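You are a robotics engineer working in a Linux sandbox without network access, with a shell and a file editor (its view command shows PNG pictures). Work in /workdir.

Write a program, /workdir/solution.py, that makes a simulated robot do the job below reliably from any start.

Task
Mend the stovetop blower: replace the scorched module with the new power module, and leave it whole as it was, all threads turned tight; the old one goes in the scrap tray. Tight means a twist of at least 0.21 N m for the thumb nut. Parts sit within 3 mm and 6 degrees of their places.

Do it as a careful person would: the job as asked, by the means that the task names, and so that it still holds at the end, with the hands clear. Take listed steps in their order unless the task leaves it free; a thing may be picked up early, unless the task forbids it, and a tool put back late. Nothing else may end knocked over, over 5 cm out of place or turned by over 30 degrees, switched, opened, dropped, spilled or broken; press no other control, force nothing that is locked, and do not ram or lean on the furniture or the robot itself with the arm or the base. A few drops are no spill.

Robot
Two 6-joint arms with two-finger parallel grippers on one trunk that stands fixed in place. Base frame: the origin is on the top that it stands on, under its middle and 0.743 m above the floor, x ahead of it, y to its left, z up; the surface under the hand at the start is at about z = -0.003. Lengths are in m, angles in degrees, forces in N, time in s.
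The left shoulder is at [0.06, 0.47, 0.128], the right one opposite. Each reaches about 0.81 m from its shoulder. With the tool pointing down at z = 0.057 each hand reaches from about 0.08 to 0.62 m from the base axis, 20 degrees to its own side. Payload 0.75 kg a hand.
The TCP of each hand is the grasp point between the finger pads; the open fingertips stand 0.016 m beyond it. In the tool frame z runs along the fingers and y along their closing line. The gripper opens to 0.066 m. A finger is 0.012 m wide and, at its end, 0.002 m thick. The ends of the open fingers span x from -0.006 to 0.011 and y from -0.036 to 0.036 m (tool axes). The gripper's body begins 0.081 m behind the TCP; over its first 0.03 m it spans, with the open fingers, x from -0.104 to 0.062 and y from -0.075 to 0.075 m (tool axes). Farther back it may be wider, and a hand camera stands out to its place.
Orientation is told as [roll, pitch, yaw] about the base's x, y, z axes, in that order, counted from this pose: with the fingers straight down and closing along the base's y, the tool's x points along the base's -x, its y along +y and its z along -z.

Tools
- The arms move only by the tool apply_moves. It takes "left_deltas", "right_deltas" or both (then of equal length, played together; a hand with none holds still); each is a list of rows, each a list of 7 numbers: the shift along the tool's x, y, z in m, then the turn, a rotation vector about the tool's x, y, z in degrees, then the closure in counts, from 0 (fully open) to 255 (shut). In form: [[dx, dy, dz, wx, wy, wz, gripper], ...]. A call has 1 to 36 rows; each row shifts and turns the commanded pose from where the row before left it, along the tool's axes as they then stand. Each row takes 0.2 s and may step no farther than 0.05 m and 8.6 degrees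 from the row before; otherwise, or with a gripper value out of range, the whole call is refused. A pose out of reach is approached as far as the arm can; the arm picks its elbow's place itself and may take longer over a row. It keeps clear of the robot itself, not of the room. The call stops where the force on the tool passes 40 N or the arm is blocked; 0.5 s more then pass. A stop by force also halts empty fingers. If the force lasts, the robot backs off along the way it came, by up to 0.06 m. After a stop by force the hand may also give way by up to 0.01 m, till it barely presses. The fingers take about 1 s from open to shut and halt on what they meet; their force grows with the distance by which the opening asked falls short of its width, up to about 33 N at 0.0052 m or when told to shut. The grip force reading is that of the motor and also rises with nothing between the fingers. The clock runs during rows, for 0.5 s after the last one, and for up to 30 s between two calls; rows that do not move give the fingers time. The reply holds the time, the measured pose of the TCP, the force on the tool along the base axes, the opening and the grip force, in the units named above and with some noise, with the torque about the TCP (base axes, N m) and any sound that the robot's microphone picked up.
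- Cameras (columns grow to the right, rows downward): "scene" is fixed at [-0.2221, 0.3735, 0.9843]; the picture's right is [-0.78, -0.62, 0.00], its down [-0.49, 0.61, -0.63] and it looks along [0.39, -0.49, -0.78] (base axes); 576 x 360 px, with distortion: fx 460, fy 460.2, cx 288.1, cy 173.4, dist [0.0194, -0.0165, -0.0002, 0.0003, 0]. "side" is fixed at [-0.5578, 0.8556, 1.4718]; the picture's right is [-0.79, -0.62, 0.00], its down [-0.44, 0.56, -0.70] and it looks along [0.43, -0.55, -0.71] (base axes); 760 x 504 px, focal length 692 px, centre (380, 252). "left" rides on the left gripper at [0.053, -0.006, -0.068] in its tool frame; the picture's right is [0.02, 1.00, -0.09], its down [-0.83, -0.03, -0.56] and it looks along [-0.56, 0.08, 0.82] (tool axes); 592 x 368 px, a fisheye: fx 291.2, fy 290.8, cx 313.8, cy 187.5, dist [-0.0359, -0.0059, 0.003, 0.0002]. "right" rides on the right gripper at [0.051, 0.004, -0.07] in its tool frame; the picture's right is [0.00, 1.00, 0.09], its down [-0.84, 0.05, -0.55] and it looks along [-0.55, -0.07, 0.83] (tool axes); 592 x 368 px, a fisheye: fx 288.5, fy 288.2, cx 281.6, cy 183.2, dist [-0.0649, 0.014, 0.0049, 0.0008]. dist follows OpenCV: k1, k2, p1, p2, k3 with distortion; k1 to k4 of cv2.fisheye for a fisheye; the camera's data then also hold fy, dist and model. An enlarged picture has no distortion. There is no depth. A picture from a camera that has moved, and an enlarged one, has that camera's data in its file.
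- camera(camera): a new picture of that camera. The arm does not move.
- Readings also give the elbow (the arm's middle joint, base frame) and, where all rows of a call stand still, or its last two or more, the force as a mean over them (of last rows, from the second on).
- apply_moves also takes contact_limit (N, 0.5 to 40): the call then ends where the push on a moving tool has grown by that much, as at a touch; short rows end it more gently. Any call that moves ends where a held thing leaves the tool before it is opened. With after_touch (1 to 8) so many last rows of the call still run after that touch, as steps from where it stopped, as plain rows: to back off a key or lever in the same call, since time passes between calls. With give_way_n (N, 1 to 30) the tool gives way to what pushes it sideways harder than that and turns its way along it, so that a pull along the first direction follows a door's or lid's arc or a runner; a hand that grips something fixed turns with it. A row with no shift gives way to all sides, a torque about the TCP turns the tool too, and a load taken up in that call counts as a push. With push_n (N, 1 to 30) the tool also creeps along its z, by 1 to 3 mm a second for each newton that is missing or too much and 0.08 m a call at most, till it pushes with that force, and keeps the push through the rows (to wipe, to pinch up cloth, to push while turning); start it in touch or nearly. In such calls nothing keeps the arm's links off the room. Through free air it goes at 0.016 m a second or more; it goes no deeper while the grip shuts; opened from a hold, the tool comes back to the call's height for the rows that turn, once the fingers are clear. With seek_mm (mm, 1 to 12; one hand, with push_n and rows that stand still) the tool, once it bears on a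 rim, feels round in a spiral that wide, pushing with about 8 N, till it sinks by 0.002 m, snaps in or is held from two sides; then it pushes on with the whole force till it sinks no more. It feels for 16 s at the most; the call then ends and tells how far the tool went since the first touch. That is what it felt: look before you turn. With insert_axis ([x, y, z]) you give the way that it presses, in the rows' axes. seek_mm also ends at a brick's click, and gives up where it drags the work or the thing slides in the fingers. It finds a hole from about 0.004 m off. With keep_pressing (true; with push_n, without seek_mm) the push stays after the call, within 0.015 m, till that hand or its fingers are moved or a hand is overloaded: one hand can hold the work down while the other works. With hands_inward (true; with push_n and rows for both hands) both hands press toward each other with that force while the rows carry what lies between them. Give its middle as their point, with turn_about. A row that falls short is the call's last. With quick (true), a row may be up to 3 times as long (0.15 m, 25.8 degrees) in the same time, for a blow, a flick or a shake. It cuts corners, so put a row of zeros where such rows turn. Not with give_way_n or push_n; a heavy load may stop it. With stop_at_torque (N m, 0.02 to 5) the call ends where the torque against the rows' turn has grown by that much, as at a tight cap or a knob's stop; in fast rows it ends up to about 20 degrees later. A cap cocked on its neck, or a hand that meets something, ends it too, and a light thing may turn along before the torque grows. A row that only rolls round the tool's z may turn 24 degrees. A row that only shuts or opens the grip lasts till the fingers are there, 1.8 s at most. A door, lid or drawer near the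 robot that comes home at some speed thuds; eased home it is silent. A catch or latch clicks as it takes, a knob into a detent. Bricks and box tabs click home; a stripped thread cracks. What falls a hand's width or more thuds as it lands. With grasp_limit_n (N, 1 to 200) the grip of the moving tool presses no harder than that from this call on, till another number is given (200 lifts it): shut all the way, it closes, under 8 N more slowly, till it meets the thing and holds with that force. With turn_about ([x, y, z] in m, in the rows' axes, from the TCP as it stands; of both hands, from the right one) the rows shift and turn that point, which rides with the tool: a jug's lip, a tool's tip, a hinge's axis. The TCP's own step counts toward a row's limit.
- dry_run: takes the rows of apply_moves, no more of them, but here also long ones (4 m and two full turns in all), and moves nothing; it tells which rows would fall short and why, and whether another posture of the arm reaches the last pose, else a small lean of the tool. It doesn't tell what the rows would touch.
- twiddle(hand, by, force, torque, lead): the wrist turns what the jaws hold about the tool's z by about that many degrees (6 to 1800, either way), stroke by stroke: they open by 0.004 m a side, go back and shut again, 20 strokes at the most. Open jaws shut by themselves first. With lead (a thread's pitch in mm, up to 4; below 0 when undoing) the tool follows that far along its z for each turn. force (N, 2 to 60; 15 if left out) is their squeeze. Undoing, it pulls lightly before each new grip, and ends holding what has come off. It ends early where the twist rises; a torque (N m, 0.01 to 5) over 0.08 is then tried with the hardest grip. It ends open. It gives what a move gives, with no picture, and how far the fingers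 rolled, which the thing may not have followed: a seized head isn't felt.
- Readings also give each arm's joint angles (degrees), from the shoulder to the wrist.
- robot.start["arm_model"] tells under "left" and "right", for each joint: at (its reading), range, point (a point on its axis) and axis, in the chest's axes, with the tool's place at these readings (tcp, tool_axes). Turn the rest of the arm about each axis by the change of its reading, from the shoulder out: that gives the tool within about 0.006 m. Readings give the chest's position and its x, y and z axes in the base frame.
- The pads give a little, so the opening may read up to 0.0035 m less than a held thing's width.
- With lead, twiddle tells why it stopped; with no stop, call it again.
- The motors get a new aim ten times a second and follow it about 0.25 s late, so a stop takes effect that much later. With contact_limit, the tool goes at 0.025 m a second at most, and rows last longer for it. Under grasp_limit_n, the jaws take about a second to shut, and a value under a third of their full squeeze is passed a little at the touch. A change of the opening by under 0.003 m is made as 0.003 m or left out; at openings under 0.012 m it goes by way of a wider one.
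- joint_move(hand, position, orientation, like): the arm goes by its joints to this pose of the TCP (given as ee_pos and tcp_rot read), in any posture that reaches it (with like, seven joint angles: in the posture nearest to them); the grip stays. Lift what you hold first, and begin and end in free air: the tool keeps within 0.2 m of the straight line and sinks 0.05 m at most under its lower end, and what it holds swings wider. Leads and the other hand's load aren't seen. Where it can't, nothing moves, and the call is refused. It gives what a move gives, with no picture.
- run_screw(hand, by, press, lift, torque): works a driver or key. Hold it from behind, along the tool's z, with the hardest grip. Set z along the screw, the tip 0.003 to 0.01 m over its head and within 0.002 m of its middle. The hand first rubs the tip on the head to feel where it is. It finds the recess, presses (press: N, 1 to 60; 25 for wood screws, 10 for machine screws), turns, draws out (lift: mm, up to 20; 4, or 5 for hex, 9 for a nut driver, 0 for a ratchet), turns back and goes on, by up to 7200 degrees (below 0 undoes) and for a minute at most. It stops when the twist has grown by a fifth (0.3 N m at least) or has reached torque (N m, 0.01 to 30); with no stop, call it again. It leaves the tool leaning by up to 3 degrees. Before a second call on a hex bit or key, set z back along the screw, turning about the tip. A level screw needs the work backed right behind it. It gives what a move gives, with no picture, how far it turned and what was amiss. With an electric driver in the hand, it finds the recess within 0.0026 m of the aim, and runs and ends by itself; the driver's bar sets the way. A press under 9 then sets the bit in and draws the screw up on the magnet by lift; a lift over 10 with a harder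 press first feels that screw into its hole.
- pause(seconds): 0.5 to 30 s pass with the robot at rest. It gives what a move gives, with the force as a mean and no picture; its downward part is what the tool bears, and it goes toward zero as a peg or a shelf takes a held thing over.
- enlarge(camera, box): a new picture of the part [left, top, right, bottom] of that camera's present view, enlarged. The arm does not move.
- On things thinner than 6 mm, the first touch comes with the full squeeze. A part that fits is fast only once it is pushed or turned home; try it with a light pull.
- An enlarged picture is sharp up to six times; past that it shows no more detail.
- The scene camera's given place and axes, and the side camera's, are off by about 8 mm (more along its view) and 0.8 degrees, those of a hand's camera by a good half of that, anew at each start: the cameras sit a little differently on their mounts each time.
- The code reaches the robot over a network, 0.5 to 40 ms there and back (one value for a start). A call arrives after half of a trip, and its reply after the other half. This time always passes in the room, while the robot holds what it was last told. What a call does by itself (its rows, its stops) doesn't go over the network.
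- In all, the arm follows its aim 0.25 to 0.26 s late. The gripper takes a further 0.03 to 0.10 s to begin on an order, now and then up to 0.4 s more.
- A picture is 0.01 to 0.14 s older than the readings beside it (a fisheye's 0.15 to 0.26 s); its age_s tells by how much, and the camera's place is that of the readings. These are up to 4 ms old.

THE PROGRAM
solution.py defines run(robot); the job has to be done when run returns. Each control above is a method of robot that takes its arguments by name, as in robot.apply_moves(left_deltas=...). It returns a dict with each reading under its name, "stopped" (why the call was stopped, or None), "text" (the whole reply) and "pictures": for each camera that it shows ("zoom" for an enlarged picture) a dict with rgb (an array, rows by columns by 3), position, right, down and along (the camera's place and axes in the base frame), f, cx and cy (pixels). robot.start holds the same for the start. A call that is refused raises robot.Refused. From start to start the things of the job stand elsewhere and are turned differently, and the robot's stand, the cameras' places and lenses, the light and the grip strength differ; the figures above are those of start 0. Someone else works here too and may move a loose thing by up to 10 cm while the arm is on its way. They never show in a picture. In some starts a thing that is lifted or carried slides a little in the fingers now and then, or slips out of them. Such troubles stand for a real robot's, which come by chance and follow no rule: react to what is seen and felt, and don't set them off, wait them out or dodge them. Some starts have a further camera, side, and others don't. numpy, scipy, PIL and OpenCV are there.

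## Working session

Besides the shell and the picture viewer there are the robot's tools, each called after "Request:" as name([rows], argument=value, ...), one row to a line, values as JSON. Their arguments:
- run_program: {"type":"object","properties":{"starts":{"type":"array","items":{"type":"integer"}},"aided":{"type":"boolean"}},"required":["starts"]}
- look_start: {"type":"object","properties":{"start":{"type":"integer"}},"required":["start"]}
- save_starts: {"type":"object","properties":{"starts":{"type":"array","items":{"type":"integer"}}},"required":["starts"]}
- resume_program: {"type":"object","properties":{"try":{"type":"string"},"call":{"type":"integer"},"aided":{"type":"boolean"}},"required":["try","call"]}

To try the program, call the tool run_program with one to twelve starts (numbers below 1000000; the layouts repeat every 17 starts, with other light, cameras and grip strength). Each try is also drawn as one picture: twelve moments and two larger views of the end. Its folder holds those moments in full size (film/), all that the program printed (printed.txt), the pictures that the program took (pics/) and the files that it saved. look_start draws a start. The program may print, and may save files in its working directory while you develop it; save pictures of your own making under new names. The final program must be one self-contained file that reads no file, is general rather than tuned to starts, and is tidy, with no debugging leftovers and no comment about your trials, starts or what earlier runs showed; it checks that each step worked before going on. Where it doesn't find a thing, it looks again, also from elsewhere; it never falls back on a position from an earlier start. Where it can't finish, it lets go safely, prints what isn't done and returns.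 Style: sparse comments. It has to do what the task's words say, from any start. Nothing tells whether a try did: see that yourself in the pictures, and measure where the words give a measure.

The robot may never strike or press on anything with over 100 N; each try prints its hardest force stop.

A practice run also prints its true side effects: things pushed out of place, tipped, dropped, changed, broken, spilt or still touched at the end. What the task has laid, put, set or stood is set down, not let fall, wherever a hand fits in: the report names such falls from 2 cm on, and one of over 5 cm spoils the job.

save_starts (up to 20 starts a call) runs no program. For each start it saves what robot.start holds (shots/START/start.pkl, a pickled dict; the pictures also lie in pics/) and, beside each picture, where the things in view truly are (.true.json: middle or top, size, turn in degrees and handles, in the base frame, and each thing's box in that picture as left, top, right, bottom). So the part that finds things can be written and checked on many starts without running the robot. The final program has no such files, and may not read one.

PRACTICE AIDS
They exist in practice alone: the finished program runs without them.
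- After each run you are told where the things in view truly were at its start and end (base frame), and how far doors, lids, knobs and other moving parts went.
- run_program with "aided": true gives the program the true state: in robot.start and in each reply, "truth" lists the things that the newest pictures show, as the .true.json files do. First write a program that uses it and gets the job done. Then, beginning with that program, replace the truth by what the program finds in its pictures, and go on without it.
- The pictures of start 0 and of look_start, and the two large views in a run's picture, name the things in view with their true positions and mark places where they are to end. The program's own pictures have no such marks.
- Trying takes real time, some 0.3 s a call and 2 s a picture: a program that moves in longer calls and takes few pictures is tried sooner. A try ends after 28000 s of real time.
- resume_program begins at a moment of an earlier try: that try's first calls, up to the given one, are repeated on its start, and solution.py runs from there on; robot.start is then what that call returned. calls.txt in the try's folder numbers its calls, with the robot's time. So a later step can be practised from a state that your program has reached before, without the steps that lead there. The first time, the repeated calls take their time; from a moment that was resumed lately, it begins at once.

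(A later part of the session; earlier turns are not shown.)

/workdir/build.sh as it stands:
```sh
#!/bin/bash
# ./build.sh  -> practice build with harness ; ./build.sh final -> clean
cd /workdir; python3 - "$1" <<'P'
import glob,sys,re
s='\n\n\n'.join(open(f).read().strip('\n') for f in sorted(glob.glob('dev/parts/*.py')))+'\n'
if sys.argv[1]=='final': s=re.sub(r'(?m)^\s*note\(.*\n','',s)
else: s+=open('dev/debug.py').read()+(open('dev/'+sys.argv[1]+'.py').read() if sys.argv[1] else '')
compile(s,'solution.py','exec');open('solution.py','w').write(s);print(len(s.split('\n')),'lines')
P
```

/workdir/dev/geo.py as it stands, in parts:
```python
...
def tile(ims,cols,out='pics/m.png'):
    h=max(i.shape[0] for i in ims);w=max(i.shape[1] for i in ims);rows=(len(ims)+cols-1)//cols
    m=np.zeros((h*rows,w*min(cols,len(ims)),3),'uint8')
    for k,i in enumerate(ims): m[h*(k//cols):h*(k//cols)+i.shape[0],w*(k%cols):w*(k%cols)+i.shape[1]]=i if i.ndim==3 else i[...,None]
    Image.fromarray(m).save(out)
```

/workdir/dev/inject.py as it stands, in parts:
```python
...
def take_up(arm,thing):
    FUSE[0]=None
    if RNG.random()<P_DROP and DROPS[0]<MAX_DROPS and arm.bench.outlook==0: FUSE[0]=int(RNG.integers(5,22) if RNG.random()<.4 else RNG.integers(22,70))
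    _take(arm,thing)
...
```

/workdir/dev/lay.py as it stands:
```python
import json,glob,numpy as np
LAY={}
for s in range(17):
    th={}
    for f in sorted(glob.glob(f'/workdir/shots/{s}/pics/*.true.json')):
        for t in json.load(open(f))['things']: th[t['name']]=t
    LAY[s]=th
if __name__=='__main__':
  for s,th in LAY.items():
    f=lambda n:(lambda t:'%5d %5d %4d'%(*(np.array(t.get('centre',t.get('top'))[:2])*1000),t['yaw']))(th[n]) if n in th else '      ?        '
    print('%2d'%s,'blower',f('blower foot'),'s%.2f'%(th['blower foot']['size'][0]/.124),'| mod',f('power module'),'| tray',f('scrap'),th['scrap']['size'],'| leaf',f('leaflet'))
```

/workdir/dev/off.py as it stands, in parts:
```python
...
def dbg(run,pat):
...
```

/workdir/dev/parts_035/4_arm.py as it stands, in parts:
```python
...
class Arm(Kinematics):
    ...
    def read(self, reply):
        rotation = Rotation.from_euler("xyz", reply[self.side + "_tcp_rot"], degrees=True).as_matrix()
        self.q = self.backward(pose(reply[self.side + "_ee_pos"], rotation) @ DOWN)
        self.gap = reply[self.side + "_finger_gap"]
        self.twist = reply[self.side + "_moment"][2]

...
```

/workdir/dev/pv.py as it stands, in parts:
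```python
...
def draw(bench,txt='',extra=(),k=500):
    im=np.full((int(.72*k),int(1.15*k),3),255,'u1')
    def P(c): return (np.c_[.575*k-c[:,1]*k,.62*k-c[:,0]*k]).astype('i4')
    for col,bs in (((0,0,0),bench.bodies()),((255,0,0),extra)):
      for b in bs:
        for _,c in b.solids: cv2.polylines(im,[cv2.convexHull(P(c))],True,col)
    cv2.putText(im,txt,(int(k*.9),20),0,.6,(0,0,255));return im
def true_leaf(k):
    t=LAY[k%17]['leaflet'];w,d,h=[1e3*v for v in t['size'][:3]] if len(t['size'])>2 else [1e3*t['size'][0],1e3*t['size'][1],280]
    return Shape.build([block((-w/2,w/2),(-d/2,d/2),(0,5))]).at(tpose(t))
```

```bash
cd /workdir; sed -i 's/FUSE\[0\]=int(RNG.integers(5,22) if RNG.random()<.4 else RNG.integers(22,70))/FUSE[0]=int(RNG.integers(8,48))/' dev/inject.py; ./build.sh inject
```

```text
2059 lines
```

Request:
run_program(starts=[34,35,36,38,39,41,43,45,46,47,48,49], aided=true)

```text
start 34: the program ran to its end; ended at 2387 s after 1103 calls; force stops 0; side effects: none; picture: runs/036_start34/film.png
truly, at the start (base frame, m): blower foot middle [0.129, 0.068, 0.077], turned -10.0 degrees; power module middle [0.099, -0.051, 0.003], turned -172.0 degrees; copper plate middle [0.129, 0.068, 0.093], turned -10.0 degrees; heat sink middle [0.129, 0.068, 0.117], turned -10.0 degrees; motor bracket middle [0.126, 0.055, 0.156], turned -10.0 degrees; propeller middle [0.121, 0.025, 0.162], turned -10.0 degrees; thumb nut middle [0.078, 0.077, 0.152], turned -10.0 degrees; thumb nut middle [0.179, 0.059, 0.153], turned 65.0 degrees; scorched module middle [0.129, 0.068, 0.083], turned -10.0 degrees; scrap top [0.069, -0.234, 0.0], turned 6.0 degrees; leaflet middle [0.449, 0.2, 0.136], turned -81.0 degrees
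truly, at the end (base frame, m): blower foot middle [0.134, 0.073, 0.077], turned -17.0 degrees; power module middle [0.134, 0.073, 0.083], turned -17.0 degrees; copper plate middle [0.133, 0.072, 0.093], turned -17.0 degrees; heat sink middle [0.134, 0.072, 0.117], turned -17.0 degrees; motor bracket middle [0.131, 0.059, 0.156], turned -16.0 degrees; propeller middle [0.122, 0.03, 0.162], turned -16.0 degrees; thumb nut middle [0.085, 0.087, 0.152], turned -47.0 degrees; thumb nut middle [0.183, 0.058, 0.152], turned -97.0 degrees; scorched module middle [0.072, -0.237, 0.007], turned 97.0 degrees; scrap top [0.069, -0.234, 0.0], turned 6.0 degrees; leaflet middle [0.449, 0.2, 0.136], turned -81.0 degrees; scrap tray middle [0.069, -0.234, 0.009], turned 6.0 degrees
Mishap: stopped in row 5 (right hand): the held thing left the tool; the commanded pose is now the measured one
inject 451 copper plate [ 91.  95. 185.]
Mishap: injected
inject 555 heat sink [ -2. 201.  30.]
Mishap: injected
The blower is mended, and the scorched module is in the scrap tray.
1103 calls 2438 s

start 35: the program ran to its end; ended at 2119 s after 1062 calls; force stops 0; side effects: none; picture: runs/036_start35/film.png
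truly, at the start (base frame, m): blower foot middle [0.257, -0.101, 0.076], turned -91.0 degrees; power module middle [0.273, 0.095, -0.001], turned 111.0 degrees; copper plate middle [0.257, -0.101, 0.093], turned -91.0 degrees; heat sink middle [0.257, -0.101, 0.117], turned -91.0 degrees; motor bracket middle [0.243, -0.101, 0.158], turned -91.0 degrees; propeller middle [0.212, -0.1, 0.164], turned -91.0 degrees; thumb nut middle [0.259, -0.048, 0.155], turned -61.0 degrees; thumb nut middle [0.256, -0.154, 0.154], turned -91.0 degrees; scorched module middle [0.257, -0.101, 0.082], turned -91.0 degrees; scrap top [0.218, -0.299, -0.004], turned -89.0 degrees; leaflet middle [0.481, 0.306, 0.118], turned -78.0 degrees; scrap tray middle [0.218, -0.299, 0.004], turned -89.0 degrees
truly, at the end (base frame, m): blower foot middle [0.256, -0.103, 0.076], turned -93.0 degrees; power module middle [0.256, -0.103, 0.082], turned -93.0 degrees; copper plate middle [0.256, -0.103, 0.093], turned -93.0 degrees; heat sink middle [0.256, -0.104, 0.117], turned -93.0 degrees; motor bracket middle [0.243, -0.103, 0.158], turned -93.0 degrees; propeller middle [0.211, -0.102, 0.164], turned -93.0 degrees; thumb nut middle [0.258, -0.05, 0.154], turned 18.0 degrees; thumb nut middle [0.253, -0.157, 0.154], turned -49.0 degrees; scorched module middle [0.218, -0.301, 0.003], turned -179.0 degrees; scrap top [0.218, -0.299, -0.004], turned -89.0 degrees; scrap tray middle [0.218, -0.299, 0.004], turned -89.0 degrees; leaflet middle [0.481, 0.306, 0.118], turned -78.0 degrees
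inject 407 copper plate [  59. -224.  165.]
Mishap: injected
inject 481 heat sink [  61. -224.   55.]
Mishap: injected
The blower is mended, and the scorched module is in the scrap tray.
1062 calls 2325 s

start 36: the program ran to its end; ended at 3304 s after 1278 calls; force stops 0; side effects: sf motor on the floor; sf prop on the floor; picture: runs/036_start36/film.png
truly, at the start (base frame, m): blower foot middle [0.135, -0.053, 0.081], turned -68.0 degrees; power module middle [0.151, 0.073, 0.002], turned -180.0 degrees; copper plate middle [0.135, -0.053, 0.097], turned -68.0 degrees; heat sink middle [0.135, -0.053, 0.122], turned -68.0 degrees; motor bracket middle [0.122, -0.058, 0.164], turned -68.0 degrees; propeller middle [0.092, -0.07, 0.17], turned -68.0 degrees; thumb nut middle [0.115, -0.003, 0.161], turned -135.0 degrees; thumb nut middle [0.155, -0.103, 0.162], turned 54.0 degrees; scrap top [0.136, -0.288, 0.0], turned -87.0 degrees; scrap tray middle [0.136, -0.288, 0.008], turned -87.0 degrees; leaflet middle [0.446, 0.212, 0.12], turned -99.0 degrees
truly, at the end (base frame, m): blower foot middle [0.127, -0.062, 0.081], turned -65.0 degrees; power module middle [0.128, -0.061, 0.087], turned -65.0 degrees; copper plate middle [0.127, -0.062, 0.097], turned 115.0 degrees; heat sink middle [0.127, -0.063, 0.122], turned -65.0 degrees; motor bracket middle [-0.448, -0.292, -0.701], turned 20.0 degrees; propeller middle [-0.439, -0.303, -0.73], turned 20.0 degrees; thumb nut middle [0.315, -0.12, 0.004], turned 40.0 degrees; thumb nut middle [0.354, -0.181, 0.004], turned -18.0 degrees; scorched module middle [0.135, -0.294, 0.006], turned -177.0 degrees; scrap top [0.136, -0.288, 0.0], turned -87.0 degrees; scrap tray middle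 [0.136, -0.288, 0.008], turned -87.0 degrees; leaflet middle [0.446, 0.212, 0.12], turned -99.0 degrees
inject 323 copper plate [ 248. -181.  181.]
Mishap: injected
inject 474 heat sink [ 259. -201.   34.]
Mishap: injected
Mishap: the heat sink doesn't go onto the studs
inject 747 motor bracket [   6. -184.  221.]
Mishap: injected
Mishap: the motor bracket can't be found
Mishap: the motor bracket can't be found
Mishap: the motor bracket can't be found
Mishap: the motor bracket can't be found
Mishap: the motor bracket can't be found
Mishap: the motor bracket can't be found
Not done: put the motor bracket on; put the second nut on; put the first nut on; tighten the nuts; clear the left hand; clear the right hand.
1278 calls 3208 s

start 38: the program ran to its end; ended at 2095 s after 1064 calls; force stops 0; side effects: none; picture: runs/036_start38/film.png
truly, at the start (base frame, m): blower foot middle [0.185, -0.064, 0.073], turned -92.0 degrees; power module middle [-0.004, -0.181, -0.002], turned -175.0 degrees; copper plate middle [0.185, -0.064, 0.089], turned -92.0 degrees; heat sink middle [0.185, -0.064, 0.113], turned -92.0 degrees; motor bracket middle [0.172, -0.064, 0.153], turned -92.0 degrees; propeller middle [0.141, -0.063, 0.159], turned -92.0 degrees; thumb nut middle [0.187, -0.012, 0.15], turned -33.0 degrees; thumb nut middle [0.183, -0.116, 0.151], turned 156.0 degrees; scorched module middle [0.185, -0.064, 0.079], turned -92.0 degrees; scrap top [0.191, -0.242, -0.004], turned -104.0 degrees; leaflet middle [0.386, 0.395, 0.132], turned -106.0 degrees; scrap tray middle [0.191, -0.242, 0.004], turned -104.0 degrees
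truly, at the end (base frame, m): blower foot middle [0.179, -0.069, 0.073], turned -91.0 degrees; power module middle [0.179, -0.069, 0.079], turned -91.0 degrees; copper plate middle [0.179, -0.069, 0.089], turned -91.0 degrees; heat sink middle [0.18, -0.069, 0.113], turned -91.0 degrees; motor bracket middle [0.165, -0.068, 0.153], turned -91.0 degrees; propeller middle [0.135, -0.068, 0.159], turned -91.0 degrees; thumb nut middle [0.18, -0.017, 0.149], turned 10.0 degrees; thumb nut middle [0.179, -0.121, 0.149], turned -10.0 degrees; scorched module middle [0.192, -0.243, 0.002], turned 166.0 degrees; scrap top [0.191, -0.242, -0.004], turned -104.0 degrees; leaflet middle [0.386, 0.395, 0.132], turned -106.0 degrees; scrap tray middle [0.191, -0.242, 0.004], turned -104.0 degrees
inject 286 copper plate [186. -64. 179.]
Mishap: injected
inject 447 heat sink [  81. -228.   76.]
Mishap: injected
inject 552 second nut [299. -81.  35.]
Mishap: injected
The blower is mended, and the scorched module is in the scrap tray.
1064 calls 2125 s

start 39: the program ran to its end; ended at 974 s after 410 calls; force stops 0; side effects: none; picture: runs/036_start39/film.png
truly, at the start (base frame, m): blower foot middle [0.2, 0.204, 0.074], turned -121.0 degrees; power module middle [0.098, -0.159, -0.001], turned -124.0 degrees; copper plate middle [0.2, 0.204, 0.09], turned -121.0 degrees; heat sink middle [0.2, 0.204, 0.114], turned -121.0 degrees; motor bracket middle [0.188, 0.211, 0.153], turned -121.0 degrees; propeller middle [0.162, 0.227, 0.159], turned -121.0 degrees; thumb nut middle [0.226, 0.249, 0.151], turned -158.0 degrees; thumb nut middle [0.173, 0.16, 0.151], turned -180.0 degrees; scorched module middle [0.2, 0.204, 0.08], turned -121.0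 degrees; scrap top [0.155, -0.021, -0.003], turned -62.0 degrees; leaflet middle [0.447, 0.245, 0.127], turned -97.0 degrees
truly, at the end (base frame, m): blower foot middle [0.198, 0.199, 0.074], turned -120.0 degrees; power module middle [0.198, 0.2, 0.08], turned 60.0 degrees; copper plate middle [0.138, 0.231, -0.003], turned -123.0 degrees; heat sink middle [0.033, 0.28, 0.012], turned 150.0 degrees; motor bracket middle [0.035, 0.165, 0.027], turned -31.0 degrees; propeller middle [0.026, 0.148, 0.052], turned -30.0 degrees; thumb nut middle [0.229, 0.358, 0.0], turned -116.0 degrees; thumb nut middle [0.233, 0.075, 0.0], turned -151.0 degrees; scorched module middle [0.151, -0.017, 0.003], turned -157.0 degrees; scrap top [0.155, -0.021, -0.003], turned -62.0 degrees; leaflet middle [0.447, 0.245, 0.127], turned -97.0 degrees
inject 216 second nut [242.  79.  92.]
Mishap: injected
inject 391 copper plate [152. 231. 178.]
Mishap: injected
Mishap: the hand can't get at the copper plate
Mishap: the hand can't get at the copper plate
Mishap: the hand can't get at the copper plate
Mishap: the hand can't get at the copper plate
Mishap: the hand can't get at the copper plate
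Mishap: the hand can't get at the copper plate
Not done: put the copper plate on; put the heat sink on; put the motor bracket on; put the second nut on; put the first nut on; tighten the nuts; clear the left hand; clear the right hand.
410 calls 969 s

start 41: the program ran to its end; ended at 2028 s after 829 calls; force stops 0; side effects: none; picture: runs/036_start41/film.png
truly, at the start (base frame, m): blower foot middle [0.199, 0.185, 0.067], turned -107.0 degrees; power module middle [0.172, -0.008, -0.003], turned -82.0 degrees; copper plate middle [0.199, 0.185, 0.082], turned -107.0 degrees; heat sink middle [0.199, 0.185, 0.105], turned -107.0 degrees; motor bracket middle [0.187, 0.188, 0.142], turned -107.0 degrees; propeller middle [0.159, 0.197, 0.148], turned -107.0 degrees; thumb nut middle [0.213, 0.231, 0.14], turned 102.0 degrees; thumb nut middle [0.185, 0.138, 0.138], turned -107.0 degrees; scorched module middle [0.199, 0.185, 0.073], turned -107.0 degrees; scrap top [0.223, -0.11, -0.005], turned 130.0 degrees; leaflet middle [0.398, 0.236, 0.123], turned -94.0 degrees
truly, at the end (base frame, m): blower foot middle [0.192, 0.19, 0.067], turned -113.0 degrees; power module middle [0.192, 0.19, 0.073], turned 156.0 degrees; copper plate middle [0.192, 0.19, 0.082], turned -113.0 degrees; heat sink middle [0.193, 0.189, 0.105], turned -113.0 degrees; motor bracket middle [0.181, 0.195, 0.142], turned -113.0 degrees; propeller middle [0.155, 0.206, 0.148], turned -113.0 degrees; thumb nut middle [0.173, 0.145, 0.141], turned 60.0 degrees; thumb nut middle [0.264, 0.357, -0.002], turned -118.0 degrees; scorched module middle [0.225, -0.108, 0.001], turned -50.0 degrees; scrap top [0.223, -0.11, -0.005], turned 130.0 degrees;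 leaflet middle [0.398, 0.236, 0.123], turned -94.0 degrees
inject 320 copper plate [ 22. 284. 179.]
Mishap: injected
Mishap: the power module isn't home in its seat
inject 534 motor bracket [137. 180. 169.]
Mishap: injected
Mishap: the motor bracket has shifted in the fingers
inject 666 second nut [241. 254. 192.]
Mishap: injected
Mishap: the hand can't get at the first nut
Mishap: the hand can't get at the first nut
Mishap: the hand can't get at the first nut
Mishap: the hand can't get at the first nut
Mishap: the hand can't get at the first nut
Mishap: the hand can't get at the first nut
Mishap: the hand can't get at the first nut
Not done: put the first nut on; tighten the nuts; clear the left hand; clear the right hand.
829 calls 2203 s

start 43: the program ran to its end; ended at 1340 s after 580 calls; force stops 0; side effects: none; picture: runs/036_start43/film.png
truly, at the start (base frame, m): blower foot middle [0.136, -0.013, 0.077], turned -100.0 degrees; power module middle [0.043, -0.113, 0.002], turned -159.0 degrees; copper plate middle [0.136, -0.013, 0.093], turned -100.0 degrees; heat sink middle [0.136, -0.013, 0.117], turned -100.0 degrees; motor bracket middle [0.123, -0.01, 0.157], turned -100.0 degrees; propeller middle [0.093, -0.005, 0.163], turned -100.0 degrees; thumb nut middle [0.146, 0.038, 0.155], turned -116.0 degrees; thumb nut middle [0.127, -0.064, 0.153], turned -100.0 degrees; scorched module middle [0.136, -0.013, 0.083], turned -100.0 degrees; scrap top [0.222, -0.257, 0.0], turned -89.0 degrees; leaflet middle [0.326, 0.369, 0.12], turned -76.0 degrees; scrap tray middle [0.222, -0.257, 0.008], turned -89.0 degrees
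truly, at the end (base frame, m): blower foot middle [0.135, -0.013, 0.077], turned -99.0 degrees; power module middle [0.136, -0.013, 0.083], turned 171.0 degrees; copper plate middle [0.24, -0.069, 0.039], turned 100.0 degrees; heat sink middle [0.254, -0.081, 0.016], turned 75.0 degrees; motor bracket middle [0.012, -0.242, 0.03], turned 120.0 degrees; propeller middle [0.029, -0.233, 0.055], turned 120.0 degrees; thumb nut middle [0.134, -0.162, 0.004], turned -156.0 degrees; thumb nut middle [0.333, -0.239, 0.004], turned -97.0 degrees; scorched module middle [0.22, -0.259, 0.006], turned 2.0 degrees; scrap top [0.222, -0.257, 0.0], turned -89.0 degrees; leaflet middle [0.326, 0.369, 0.12], turned -76.0 degrees; scrap tray middle [0.222, -0.257, 0.008], turned -89.0 degrees
Mishap: stopped in row 7 (right hand): the held thing left the tool; the commanded pose is now the measured one
Mishap: stopped in row 19 (right hand): the held thing left the tool; the commanded pose is now the measured one
inject 387 power module [  49. -112.  157.]
Mishap: injected
Mishap: the heat sink can't be found
Mishap: the hand can't get at the heat sink
Mishap: the hand can't get at the copper plate
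Mishap: the hand can't get at the copper plate
Mishap: the hand can't get at the copper plate
Mishap: the hand can't get at the copper plate
Mishap: the hand can't get at the copper plate
Not done: put the copper plate on; put the heat sink on; put the motor bracket on; put the second nut on; put the first nut on; tighten the nuts; clear the left hand; clear the right hand.
580 calls 1312 s

start 45: the program ran to its end; ended at 2424 s after 822 calls; force stops 0; side effects: none; picture: runs/036_start45/film.png
truly, at the start (base frame, m): blower foot middle [0.154, -0.141, 0.067], turned -108.0 degrees; power module middle [0.111, 0.012, 0.0], turned 51.0 degrees; heat sink middle [0.154, -0.141, 0.102], turned -108.0 degrees; motor bracket middle [0.143, -0.138, 0.138], turned -108.0 degrees; propeller middle [0.117, -0.129, 0.143], turned -108.0 degrees; thumb nut middle [0.169, -0.097, 0.136], turned 8.0 degrees; thumb nut middle [0.14, -0.185, 0.134], turned -108.0 degrees; scorched module middle [0.154, -0.141, 0.072], turned -108.0 degrees; scrap top [0.023, -0.307, -0.002], turned -163.0 degrees; leaflet middle [0.46, 0.161, 0.135], turned -97.0 degrees; scrap tray middle [0.023, -0.307, 0.006], turned -163.0 degrees
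truly, at the end (base frame, m): blower foot middle [0.151, -0.141, 0.067], turned -111.0 degrees; power module middle [0.151, -0.142, 0.072], turned 70.0 degrees; copper plate middle [0.087, -0.135, -0.002], turned -114.0 degrees; heat sink middle [0.198, 0.003, 0.012], turned 165.0 degrees; motor bracket middle [0.39, -0.301, 0.025], turned -76.0 degrees; propeller middle [0.412, -0.302, 0.041], turned -76.0 degrees; thumb nut middle [0.257, -0.159, 0.001], turned -125.0 degrees; thumb nut middle [0.316, -0.197, 0.001], turned 161.0 degrees; scorched module middle [0.023, -0.311, 0.003], turned -162.0 degrees; scrap top [0.023, -0.308, -0.002], turned -162.0 degrees; leaflet middle [0.46, 0.161, 0.135], turned -97.0 degrees; scrap tray middle [0.023, -0.308, 0.006], turned -162.0 degrees
inject 226 motor bracket [ 252. -280.  222.]
Mishap: injected
Mishap: the motor bracket can't be found
Mishap: the motor bracket can't be found
Mishap: the motor bracket can't be found
Mishap: the motor bracket can't be found
inject 689 copper plate [  86. -137.  182.]
Mishap: injected
inject 714 scorched module [  64. -222.  192.]
Mishap: injected
Mishap: the hand can't get at the copper plate
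Mishap: the hand can't get at the copper plate
Mishap: the hand can't get at the copper plate
Mishap: the hand can't get at the copper plate
Mishap: the hand can't get at the copper plate
Mishap: the hand can't get at the copper plate
Mishap: the hand can't get at the copper plate
Not done: put the copper plate on; put the heat sink on; put the motor bracket on; put the second nut on; put the first nut on; tighten the nuts; clear the left hand; clear the right hand.
822 calls 2586 s

start 46: the program ran to its end; ended at 2220 s after 1168 calls; force stops 0; side effects: none; picture: runs/036_start46/film.png
truly, at the start (base frame, m): blower foot middle [0.092, -0.126, 0.072], turned -137.0 degrees; power module middle [0.207, -0.093, 0.004], turned -137.0 degrees; copper plate middle [0.092, -0.126, 0.087], turned -137.0 degrees; heat sink middle [0.092, -0.126, 0.108], turned -137.0 degrees; motor bracket middle [0.084, -0.117, 0.144], turned -137.0 degrees; propeller middle [0.064, -0.097, 0.15], turned -137.0 degrees; thumb nut middle [0.126, -0.094, 0.141], turned -137.0 degrees; thumb nut middle [0.058, -0.159, 0.141], turned 100.0 degrees; scrap top [0.237, -0.335, 0.003], turned -92.0 degrees; leaflet middle [0.39, 0.294, 0.133], turned -91.0 degrees; scrap tray middle [0.237, -0.335, 0.011], turned -92.0 degrees
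truly, at the end (base frame, m): blower foot middle [0.095, -0.114, 0.072], turned -152.0 degrees; power module middle [0.095, -0.115, 0.077], turned 29.0 degrees; copper plate middle [0.095, -0.115, 0.087], turned -152.0 degrees; heat sink middle [0.096, -0.115, 0.108], turned -152.0 degrees; motor bracket middle [0.09, -0.103, 0.144], turned -152.0 degrees; propeller middle [0.077, -0.079, 0.15], turned -152.0 degrees; thumb nut middle [0.136, -0.092, 0.141], turned -32.0 degrees; thumb nut middle [0.054, -0.137, 0.141], turned -90.0 degrees; scorched module middle [0.233, -0.336, 0.008], turned -2.0 degrees; scrap top [0.237, -0.335, 0.003], turned -92.0 degrees; leaflet middle [0.39, 0.294, 0.133], turned -91.0 degrees; scrap tray middle [0.237, -0.335, 0.011], turned -92.0 degrees
inject 301 scorched module [  85. -130.  155.]
Mishap: injected
inject 376 power module [202. -93.  40.]
Mishap: injected
The blower is mended, and the scorched module is in the scrap tray.
1168 calls 2477 s

start 47: the program ran to its end; ended at 1048 s after 462 calls; force stops 3, the hardest at 48 N; side effects: sf burnt was dropped, not set down; picture: runs/036_start47/film.png
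truly, at the start (base frame, m): blower foot middle [0.171, 0.098, 0.075], turned -125.0 degrees; power module middle [0.202, -0.031, 0.0], turned -21.0 degrees; copper plate middle [0.171, 0.098, 0.091], turned -125.0 degrees; heat sink middle [0.171, 0.098, 0.115], turned -125.0 degrees; motor bracket middle [0.159, 0.106, 0.155], turned -125.0 degrees; propeller middle [0.134, 0.123, 0.161], turned -125.0 degrees; thumb nut middle [0.2, 0.14, 0.152], turned 164.0 degrees; thumb nut middle [0.141, 0.055, 0.152], turned -6.0 degrees; scorched module middle [0.171, 0.098, 0.081], turned -125.0 degrees; scrap top [0.204, -0.233, -0.002], turned -91.0 degrees; leaflet middle [0.339, 0.446, 0.12], turned -83.0 degrees; scrap tray middle [0.204, -0.233, 0.006], turned -91.0 degrees
truly, at the end (base frame, m): blower foot middle [0.168, 0.097, 0.075], turned -125.0 degrees; power module middle [0.201, -0.235, 0.004], turned -89.0 degrees; copper plate middle [0.207, 0.263, 0.038], turned 135.0 degrees; heat sink middle [0.207, 0.262, 0.014], turned 135.0 degrees; motor bracket middle [0.025, 0.161, 0.029], turned 90.0 degrees; propeller middle [0.044, 0.161, 0.053], turned 90.0 degrees; thumb nut middle [0.306, 0.121, 0.002], turned 5.0 degrees; thumb nut middle [0.107, 0.242, 0.002], turned -109.0 degrees; scorched module middle [0.167, 0.004, 0.006], turned 83.0 degrees; scrap top [0.205, -0.23, -0.002], turned -92.0 degrees; leaflet middle [0.339, 0.446, 0.12], turned -83.0 degrees; scrap tray middle [0.205, -0.23, 0.006], turned -92.0 degrees
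inject 276 heat sink [162.  95. 132.]
Mishap: injected
inject 351 scorched module [159.  82. 179.]
Mishap: injected
Mishap: the hand can't get at the power module
Mishap: stopped in row 1 (right hand): the force on the tool passed its limit at 48 N (the readings are from after the stop); the commanded pose is now the measured one
Mishap: stopped in row 1 (right hand): the force on the tool passed its limit at 44 N (the readings are from after the stop); the commanded pose is now the measured one
Mishap: stopped in row 8 (right hand): the force on the tool passed its limit at 48 N (the readings are from after the stop); the commanded pose is now the measured one
Not done: put the power module on; put the copper plate on; put the heat sink on; put the motor bracket on; put the second nut on; put the first nut on; tighten the nuts; clear the left hand; clear the right hand.
462 calls 1174 s

start 48: the program ran to its end; ended at 2096 s after 874 calls; force stops 0; side effects: none; picture: runs/036_start48/film.png
truly, at the start (base frame, m): blower foot middle [0.083, 0.171, 0.07], turned -122.0 degrees; power module middle [0.204, -0.013, 0.003], turned -113.0 degrees; copper plate middle [0.083, 0.171, 0.085], turned -122.0 degrees; heat sink middle [0.083, 0.171, 0.107], turned -122.0 degrees; motor bracket middle [0.073, 0.177, 0.143], turned -122.0 degrees; propeller middle [0.049, 0.192, 0.148], turned -122.0 degrees; thumb nut middle [0.108, 0.21, 0.139], turned -122.0 degrees; thumb nut middle [0.059, 0.131, 0.141], turned -42.0 degrees; scorched module middle [0.083, 0.171, 0.076], turned -122.0 degrees; scrap top [0.158, -0.248, 0.001], turned -89.0 degrees; leaflet middle [0.382, 0.276, 0.14], turned -96.0 degrees; scrap tray middle [0.158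, -0.248, 0.009], turned -89.0 degrees
truly, at the end (base frame, m): blower foot middle [0.082, 0.17, 0.07], turned -123.0 degrees; power module middle [0.288, 0.04, 0.003], turned 174.0 degrees; copper plate middle [0.028, 0.282, 0.036], turned -120.0 degrees; heat sink middle [0.028, 0.281, 0.015], turned -120.0 degrees; motor bracket middle [0.202, 0.031, 0.029], turned -54.0 degrees; propeller middle [0.221, 0.042, 0.046], turned -54.0 degrees; thumb nut middle [0.185, 0.281, 0.004], turned 17.0 degrees; thumb nut middle [0.186, 0.242, 0.004], turned 160.0 degrees; scorched module middle [0.152, -0.251, 0.007], turned 1.0 degrees; scrap top [0.158, -0.248, 0.001], turned -89.0 degrees; leaflet middle [0.382, 0.277, 0.14], turned -96.0 degrees; scrap tray middle [0.158, -0.248, 0.009], turned -89.0 degrees
inject 242 motor bracket [128. -68. 219.]
Mishap: injected
inject 344 scorched module [120.  40.  29.]
Mishap: injected
Mishap: the power module can't be found
Mishap: the power module can't be found
Mishap: the power module can't be found
Mishap: the power module can't be found
Mishap: the power module can't be found
Mishap: the power module can't be found
Mishap: the power module can't be found
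Not done: put the power module on; put the copper plate on; put the heat sink on; put the motor bracket on; put the second nut on; put the first nut on; tighten the nuts; clear the left hand; clear the right hand.
874 calls 1929 s

start 49: the program ran to its end; ended at 1156 s after 483 calls; force stops 0; side effects: none; picture: runs/036_start49/film.png
truly, at the start (base frame, m): blower foot middle [0.163, -0.01, 0.07], turned -66.0 degrees; power module middle [0.177, 0.148, 0.003], turned 120.0 degrees; copper plate middle [0.163, -0.01, 0.084], turned -66.0 degrees; heat sink middle [0.163, -0.01, 0.105], turned -66.0 degrees; motor bracket middle [0.152, -0.015, 0.141], turned -66.0 degrees; propeller middle [0.127, -0.026, 0.146], turned -66.0 degrees; thumb nut middle [0.145, 0.032, 0.137], turned -66.0 degrees; thumb nut middle [0.182, -0.052, 0.139], turned 33.0 degrees; scorched module middle [0.163, -0.01, 0.075], turned -66.0 degrees; scrap top [0.196, -0.244, 0.001], turned -96.0 degrees; scrap tray middle [0.196, -0.244, 0.009], turned -96.0 degrees; leaflet middle [0.394, 0.283, 0.129], turned -91.0 degrees
truly, at the end (base frame, m): blower foot middle [0.157, -0.014, 0.07], turned -68.0 degrees; power module middle [0.157, -0.014, 0.075], turned -157.0 degrees; copper plate middle [0.157, -0.014, 0.084], turned -67.0 degrees; heat sink middle [0.265, 0.131, 0.015], turned -84.0 degrees; motor bracket middle [0.114, -0.119, 0.026], turned -136.0 degrees; propeller middle [0.119, -0.126, 0.053], turned -136.0 degrees; thumb nut middle [0.062, -0.244, 0.004], turned 87.0 degrees; thumb nut middle [0.0, -0.246, 0.004], turned 15.0 degrees; scorched module middle [0.194, -0.247, 0.007], turned -6.0 degrees; scrap top [0.196, -0.244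, 0.001], turned -96.0 degrees; leaflet middle [0.401, 0.287, 0.129], turned -90.0 degrees; scrap tray middle [0.196, -0.244, 0.009], turned -96.0 degrees
inject 273 motor bracket [ 84. -69. 187.]
Mishap: injected
inject 303 heat sink [151.  -7. 164.]
Mishap: injected
inject 340 copper plate [150.  -8. 161.]
Mishap: injected
Mishap: the hand can't get at the heat sink
Mishap: the hand can't get at the heat sink
Mishap: the hand can't get at the heat sink
Mishap: the hand can't get at the heat sink
Mishap: the hand can't get at the heat sink
Mishap: the hand can't get at the heat sink
Mishap: the hand can't get at the heat sink
Not done: put the heat sink on; put the motor bracket on; put the second nut on; put the first nut on; tighten the nuts; clear the left hand; clear the right hand.
483 calls 1157 s
```

```bash
cd /workdir; rm -rf runs/036*/pics runs/033*; for s in 34 35 38 46; do rm -f runs/036_start$s/dbg/*.pkl; done; du -sh .; cat dev/parts/6_survey.py dev/pv.py; ./en '036*' sink; ./en '036*' copper
```

```text
3.4G	.
# ---------------------------------------------------------------- finding things

def blower_head(scale):
    nuts = [model("nut", scale).at(seat("nut", scale, x)) for x in (-STUD_X, STUD_X)]
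    return Shape.union([model("bracket", scale).at(seat("bracket", scale)), *nuts])


def spot_nuts(view):
    found = view.match(model("nut", 1), [shift(*view.camera()[:2, 3], 0.14)], 0.2, colour="brass", keep=8)
    return [(score, T[:3, 3] + [0, 0, 0.015]) for score, T in found if score > 0.08]


def spot_blower(view):
    """Seeks two brass nuts a stud spacing apart, with the propeller beside them."""
    head, eye, results = blower_head(1), view.camera()[:3, 3], []
    blades = apply(seat("bracket", 1), [solid.mean(0) * MM for solid in propeller(0)])
    for (_, a), (_, b) in itertools.permutations(spot_nuts(view), 2):
        if 0.08 < length(a - b) < 0.125:
            middle = eye + ((a + b) / 2 - eye) * 2 * STUD_X * MM / length(a - b)
            guess = pose(middle) @ turn(z=heading(a - b)) @ shift(z=-0.159)
            for score, T in view.match(head, [guess], 0.006, keep=1):
                colours = sample(view.image, pixels(view.lens, apply(inverse(view.camera()) @ T, blades))[None])
                results.append((score * tint("brass", colours).mean(), pose([*(a + b)[:2] / 2, -0.005], T[:3, :3])))
    return best_of(results)


def spot_leaflet(views, table, covers):
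    """The leaflet's stand as a wedge over the printed, tinted patch ahead."""
    total = count = 0
    for view in views:
        image, grid = view.plan(shift(0.25, 0, table), 360, 0.002)
        level = np.log(cv2.medianBlur(image, 3) + 15)
        busy = (cv2.morphologyEx(level.mean(-1), cv2.MORPH_GRADIENT, np.ones((5, 5))) * 2 - 0.3).clip(0, 1)
        warm = level[..., 0] - level[..., 1:].mean(-1)
        paper, grid = cv2.blur(busy + (warm * 10).clip(-1, 1) * (abs(warm) < 0.3), (5, 5))[::5, ::5], grid[::5, ::5]
        shown = view.shows(grid.reshape(-1, 3), covers).reshape(paper.shape)
        shown &= (abs(grid[..., 0] - 0.37) < 0.18) & (abs(grid[..., 1]) < 0.56)
        total, count = total + paper * shown, count + shown
    paper = total / np.maximum(count, 1)
    paper = ((paper - np.percentile(paper[count > 0], 30) - 0.25).clip(-0.25, 0.3) * (count > 0)).astype("f4")
    y, x = np.mgrid[-35:36, -35:36]
    results = []
    for yaw in range(-45, 46, 3):
        depth, width, _ = apply(turn(z=-yaw), np.stack([x, y, 0 * x], -1)).transpose(2, 0, 1)
        inside = np.clip(depth + 0.5, 0, 1) * np.clip(21 + 0.15 * depth - abs(width), 0, 1)
        stencil = ((inside - 0.3) * (abs(depth - 4) < 10) * (abs(width) < 28)).astype("f4")
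        _, top, _, (column, row) = cv2.minMaxLoc(cv2.filter2D(paper, -1, stencil, borderType=cv2.BORDER_CONSTANT))
        results.append((top, pose(grid[row, column]) @ turn(z=yaw)))
    wedge = np.vstack([block((-20, 230), (-250, 250), (0, 10)), block((160, 230), (-250, 250), [290])])
    return Shape.build([wedge], spacing=10).at(best_of(results)[1])


def calibrate(arm, views, T, scale, known=False):
    """Fits the arm's errors to views of the whole blower; gives the blower's pose and scale."""
    nut, head = model("nut", scale), blower_head(scale)
    seats = [seat("nut", scale, x) for x in (-STUD_X, STUD_X)]
    stack = [model(kind, scale).at(seat(kind, scale)) for kind in ("foot", "module", "copper", "sink", "bracket")]
    body, crown = Shape.union(stack), [0, 0, 15 * scale * MM]
    spread = np.r_[ERROR_SPREAD, np.array([0.03, 0.03, 0.006, 10, 0.05]) * (0.001 if known else 1), MM, MM]

    def blower(values):
        return nudge(T, [*values[17:20], 0, 0, values[20]]) @ np.diag([1 + values[21]] * 3 + [1])

    def placed(values, k=None):
        return blower(values) if k is None else blower(values) @ raised(seats[k], values[22 + k])

    def seen(view, k=None):
        return lambda values: inverse(view.camera(values)) @ placed(values, k)

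    def misses(values):
        return np.array([pixels(view.lens, apply(relative(values), point)) - place
                         for view, relative, point, place in marks])

    marks = []
    for view in views:
        guesses = [raised(T @ turn(z=yaw), z) for yaw in (-7, 0, 7) for z in np.linspace(-0.04, 0.04, 7)]
        for _, rough in view.match(head, guesses, 0.055, keep=1):
            covers = [stack[-1].at(rough)]
            for k in (0, 1):
                score, N = best_of([refine(view, nut, N, [0.003, 0.003, 0.008, 1, 1, 0.01], covers)
                                    for _, N in view.match(nut, [rough @ seats[k]], 0.01, covers, keep=1)])
                if score > 0.45:
                    marks.append((view, seen(view, k), crown, pixels(view.lens, apply(inverse(view.camera()) @ N, crown))))
    if len(marks) < len(views):
        raise Trouble("the blower isn't seen clearly")
    values = np.zeros(len(spread))
    for softness in (200, 20, 5, 2, 2):
        trust = 1 / np.hypot(1, length(misses(values)) / softness)[:, None]
        values = spread * least_squares(lambda u: np.r_[(misses(u * spread) * trust).ravel(), u], values / spread).x
    note("marks", length(misses(values)).round(1))
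    arm.errors, arm.doubt = values[:17], 2 * MM
    nuts = [nut.at(placed(values, k)) for k in (0, 1)]
    sightings = [(view, view.edges(body, placed(values), nuts), seen(view)) for view in views]
    sightings += [(view, view.edges(nut, placed(values, k), [body.at(placed(values))]), seen(view, k))
                  for view in views for k in (0, 1)]
    values = adjust(sightings, spread, (6, 5, 4, 3, 3, 3), values)
    note("calibrated", np.median(length(misses(values))).round(2), (values / spread).round(1))
    arm.errors = values[:17]
    return nudge(T, [*values[17:20], 0, 0, values[20]]), scale * (1 + values[21])


exec(open('off.py').read())
from lay import LAY
def draw(bench,txt='',extra=(),k=500):
    im=np.full((int(.72*k),int(1.15*k),3),255,'u1')
    def P(c): return (np.c_[.575*k-c[:,1]*k,.62*k-c[:,0]*k]).astype('i4')
    for col,bs in (((0,0,0),bench.bodies()),((255,0,0),extra)):
      for b in bs:
        for _,c in b.solids: cv2.polylines(im,[cv2.convexHull(P(c))],True,col)
    cv2.putText(im,txt,(int(k*.9),20),0,.6,(0,0,255));return im
def true_leaf(k):
    t=LAY[k%17]['leaflet'];w,d,h=[1e3*v for v in t['size'][:3]] if len(t['size'])>2 else [1e3*t['size'][0],1e3*t['size'][1],280]
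    return Shape.build([block((-w/2,w/2),(-d/2,d/2),(0,5))]).at(tpose(t))
036:34 {555 555 AGAIN injected} -0.2/-0.4 4.4/5.4 12.6/14.9 18.2/20.7 M-0.1
036:35 {481 481 AGAIN injected} 6.1/4.9 16.3/12.6 21.4/17.0 M-0.5
036:36 {474 474 AGAIN injected} 1.8/1.3 0.9/0.4 0.8/0.3 0.8/0.4 3.4/3.3 11.4/9.9 18.6/15.4 5.4/5.0 12.2/10.4 13.9/13.4 1.1/0.5 0.9/0.4 1.0/1.3 0.7/0.3 {665 665 AGAIN the heat sink does} 0.8/0.3 0.8/0.3 6.6/5.3 13.0/10.6 22.4/18.1 M-0.3
036:38 {447 447 AGAIN injected} 3.7/3.1 12.3/9.8 20.1/16.1 M-0.7
036:41 4.5/5.3 10.6/12.6 17.4/12.6 4.8/5.2 10.8/12.6 12.7/12.5 5.6/6.7 11.4/13.9 17.3/21.6 M-1.6
036:46 5.4/5.2 13.8/12.1 20.3/17.3 M-0.1
036:49 {471 471 AGAIN the hand can't get} {473 473 AGAIN the hand can't get} {475 475 AGAIN the hand can't get} {477 477 AGAIN the hand can't get} {479 479 AGAIN the hand can't get} {481 481 AGAIN the hand can't get} {482 482 AGAIN the hand can't get}
036:34 {451 451 AGAIN injected} 5.3/5.0 10.1/10.4 M-0.8
036:35 {407 407 AGAIN injected} 2.7/1.9 2.5/1.7 3.0/2.9 13.8/11.7 M-4.6
036:36 3.1/1.1 3.9/1.3 3.1/3.0 10.3/9.9 M-3.1
036:38 3.5/3.4 12.7/10.1 M-0.6
036:39 {391 391 AGAIN injected} {403 403 AGAIN the hand can't get} {405 405 AGAIN the hand can't get} {406 406 AGAIN the hand can't get} {407 407 AGAIN the hand can't get} {408 408 AGAIN the hand can't get} {409 409 AGAIN the hand can't get}
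036:41 5.7/5.1 11.3/11.8 M1.4
036:43 {546 546 AGAIN the heat sink can'} {573 573 AGAIN the hand can't get} {575 575 AGAIN the hand can't get} {576 576 AGAIN the hand can't get} {577 577 AGAIN the hand can't get} {578 578 AGAIN the hand can't get} {579 579 AGAIN the hand can't get}
036:45 {812 812 AGAIN the hand can't get} {814 814 AGAIN the hand can't get} {816 816 AGAIN the hand can't get} {818 818 AGAIN the hand can't get} {819 819 AGAIN the hand can't get} {820 820 AGAIN the hand can't get} {821 821 AGAIN the hand can't get}
036:46 1.1/2.4 1.0/2.4 1.2/2.8 1.2/2.4 6.8/6.7 11.5/10.3 M-1.7
036:49 4.7/3.5 11.1/9.4 M0.6
```

```bash
cd /workdir/dev; cat > t6.py <<'E'
exec(open('pv.py').read())
ims=[]
for s in (39,45,41,43,48,49):
    f=sorted(glob.glob(f'/workdir/runs/036_start{s}/dbg/*_step.pkl'))
    L=[l for l in open(f'/workdir/runs/036_start{s}/log.txt') if '===== unload' in l];n=int(L[0].split()[0])
    for nme,J,x in dbg(f'036_start{s}','%04d_step'%n):
        ims.append(draw(J.bench,str(s),[true_leaf(s)]))
tile(ims,2)
E
python3 t6.py | tail -3; cd ..; ./lg 036_start43 385 575 | grep -v "\.[012][0-9] \[" | uniq -c -f1 | cut -c7-110 | head -40
```

```text
1 385 !! None ['heard: thud']
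1 387 INJECT power module [49.5 -111.5 157.0] .00
1 387 AGAIN injected
1 398 confirm power module .81 [64.9 -105.7 -5.0]
1 398 grip power module 3.58
2 398 grip power module -11.23
2 398 grip power module 7.15
1 401 look power module .89 [0 0 .5 0 0 -.1]
1 412 closed power module -.95 [.1 .5 .8 .5 -.4 0]
1 414 look power module .82 [0 0 -.7 -.1 -.5 .1]
1 416 look power module .85 [-.1 -.1 .5 -.3 -.1 -.1]
1 418 touch 3.25 .63
1 419 touch .09 .54
1 423 look power module .90 [.6 .4 -.1 0 0 .1]
2 423 grip power module 8.78
1 426 look power module .77 [.4 0 -.5 0 0 .1]
1 430 closed power module -.95 [.7 .1 .4 .1 -.1 .1]
1 432 look power module .68 [.3 .4 .4 -.4 -.2 -.2]
1 434 look power module .71 [-.1 -.1 .4 -1.1 .2 .1]
1 435 look blower .55 [.3 .4 .2 .2 0 -.1]
1 437 look power module .80 [.1 .2 -.9 2.2 -.6 -.2]
1 450 touch 5.67 .33
1 451 touch .53 -.21
1 452 mounted power module [-.2 -.5 -.3 -.7 .5 -.1]
1 455 look blower .62 [-.5 -.4 -.4 -.1 .1 .1]
1 455 misfit power module .88 [0 .2 .4 .1 1.0 0]
1 455 ===== put_on copper plate 1027 1002
6 455 grip copper plate -1000.00
2 455 grip heat sink 15.00
1 458 look heat sink .34 [.5 -1.0 .2 .1 0 0]
1 472 confirm heat sink .39 [251.2 -67.3 35.0]
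1 474 confirm heat sink .39 [251.0 -66.5 35.2]
1 480 confirm heat sink .37 [207.9 -42.2 27.1]
1 509 confirm heat sink .36 [-19.5 1.8 -4.9]
1 513 confirm heat sink .32 [-23.9 .7 -4.8]
1 521 confirm heat sink .37 [-23.9 -27.2 36.7]
1 529 confirm heat sink .30 [-26.1 -22.5 34.6]
1 533 confirm heat sink .68 [250.8 -67.0 35.4]
1 535 confirm heat sink .43 [112.4 5.3 34.8]
1 546 AGAIN the heat sink can't be found
```

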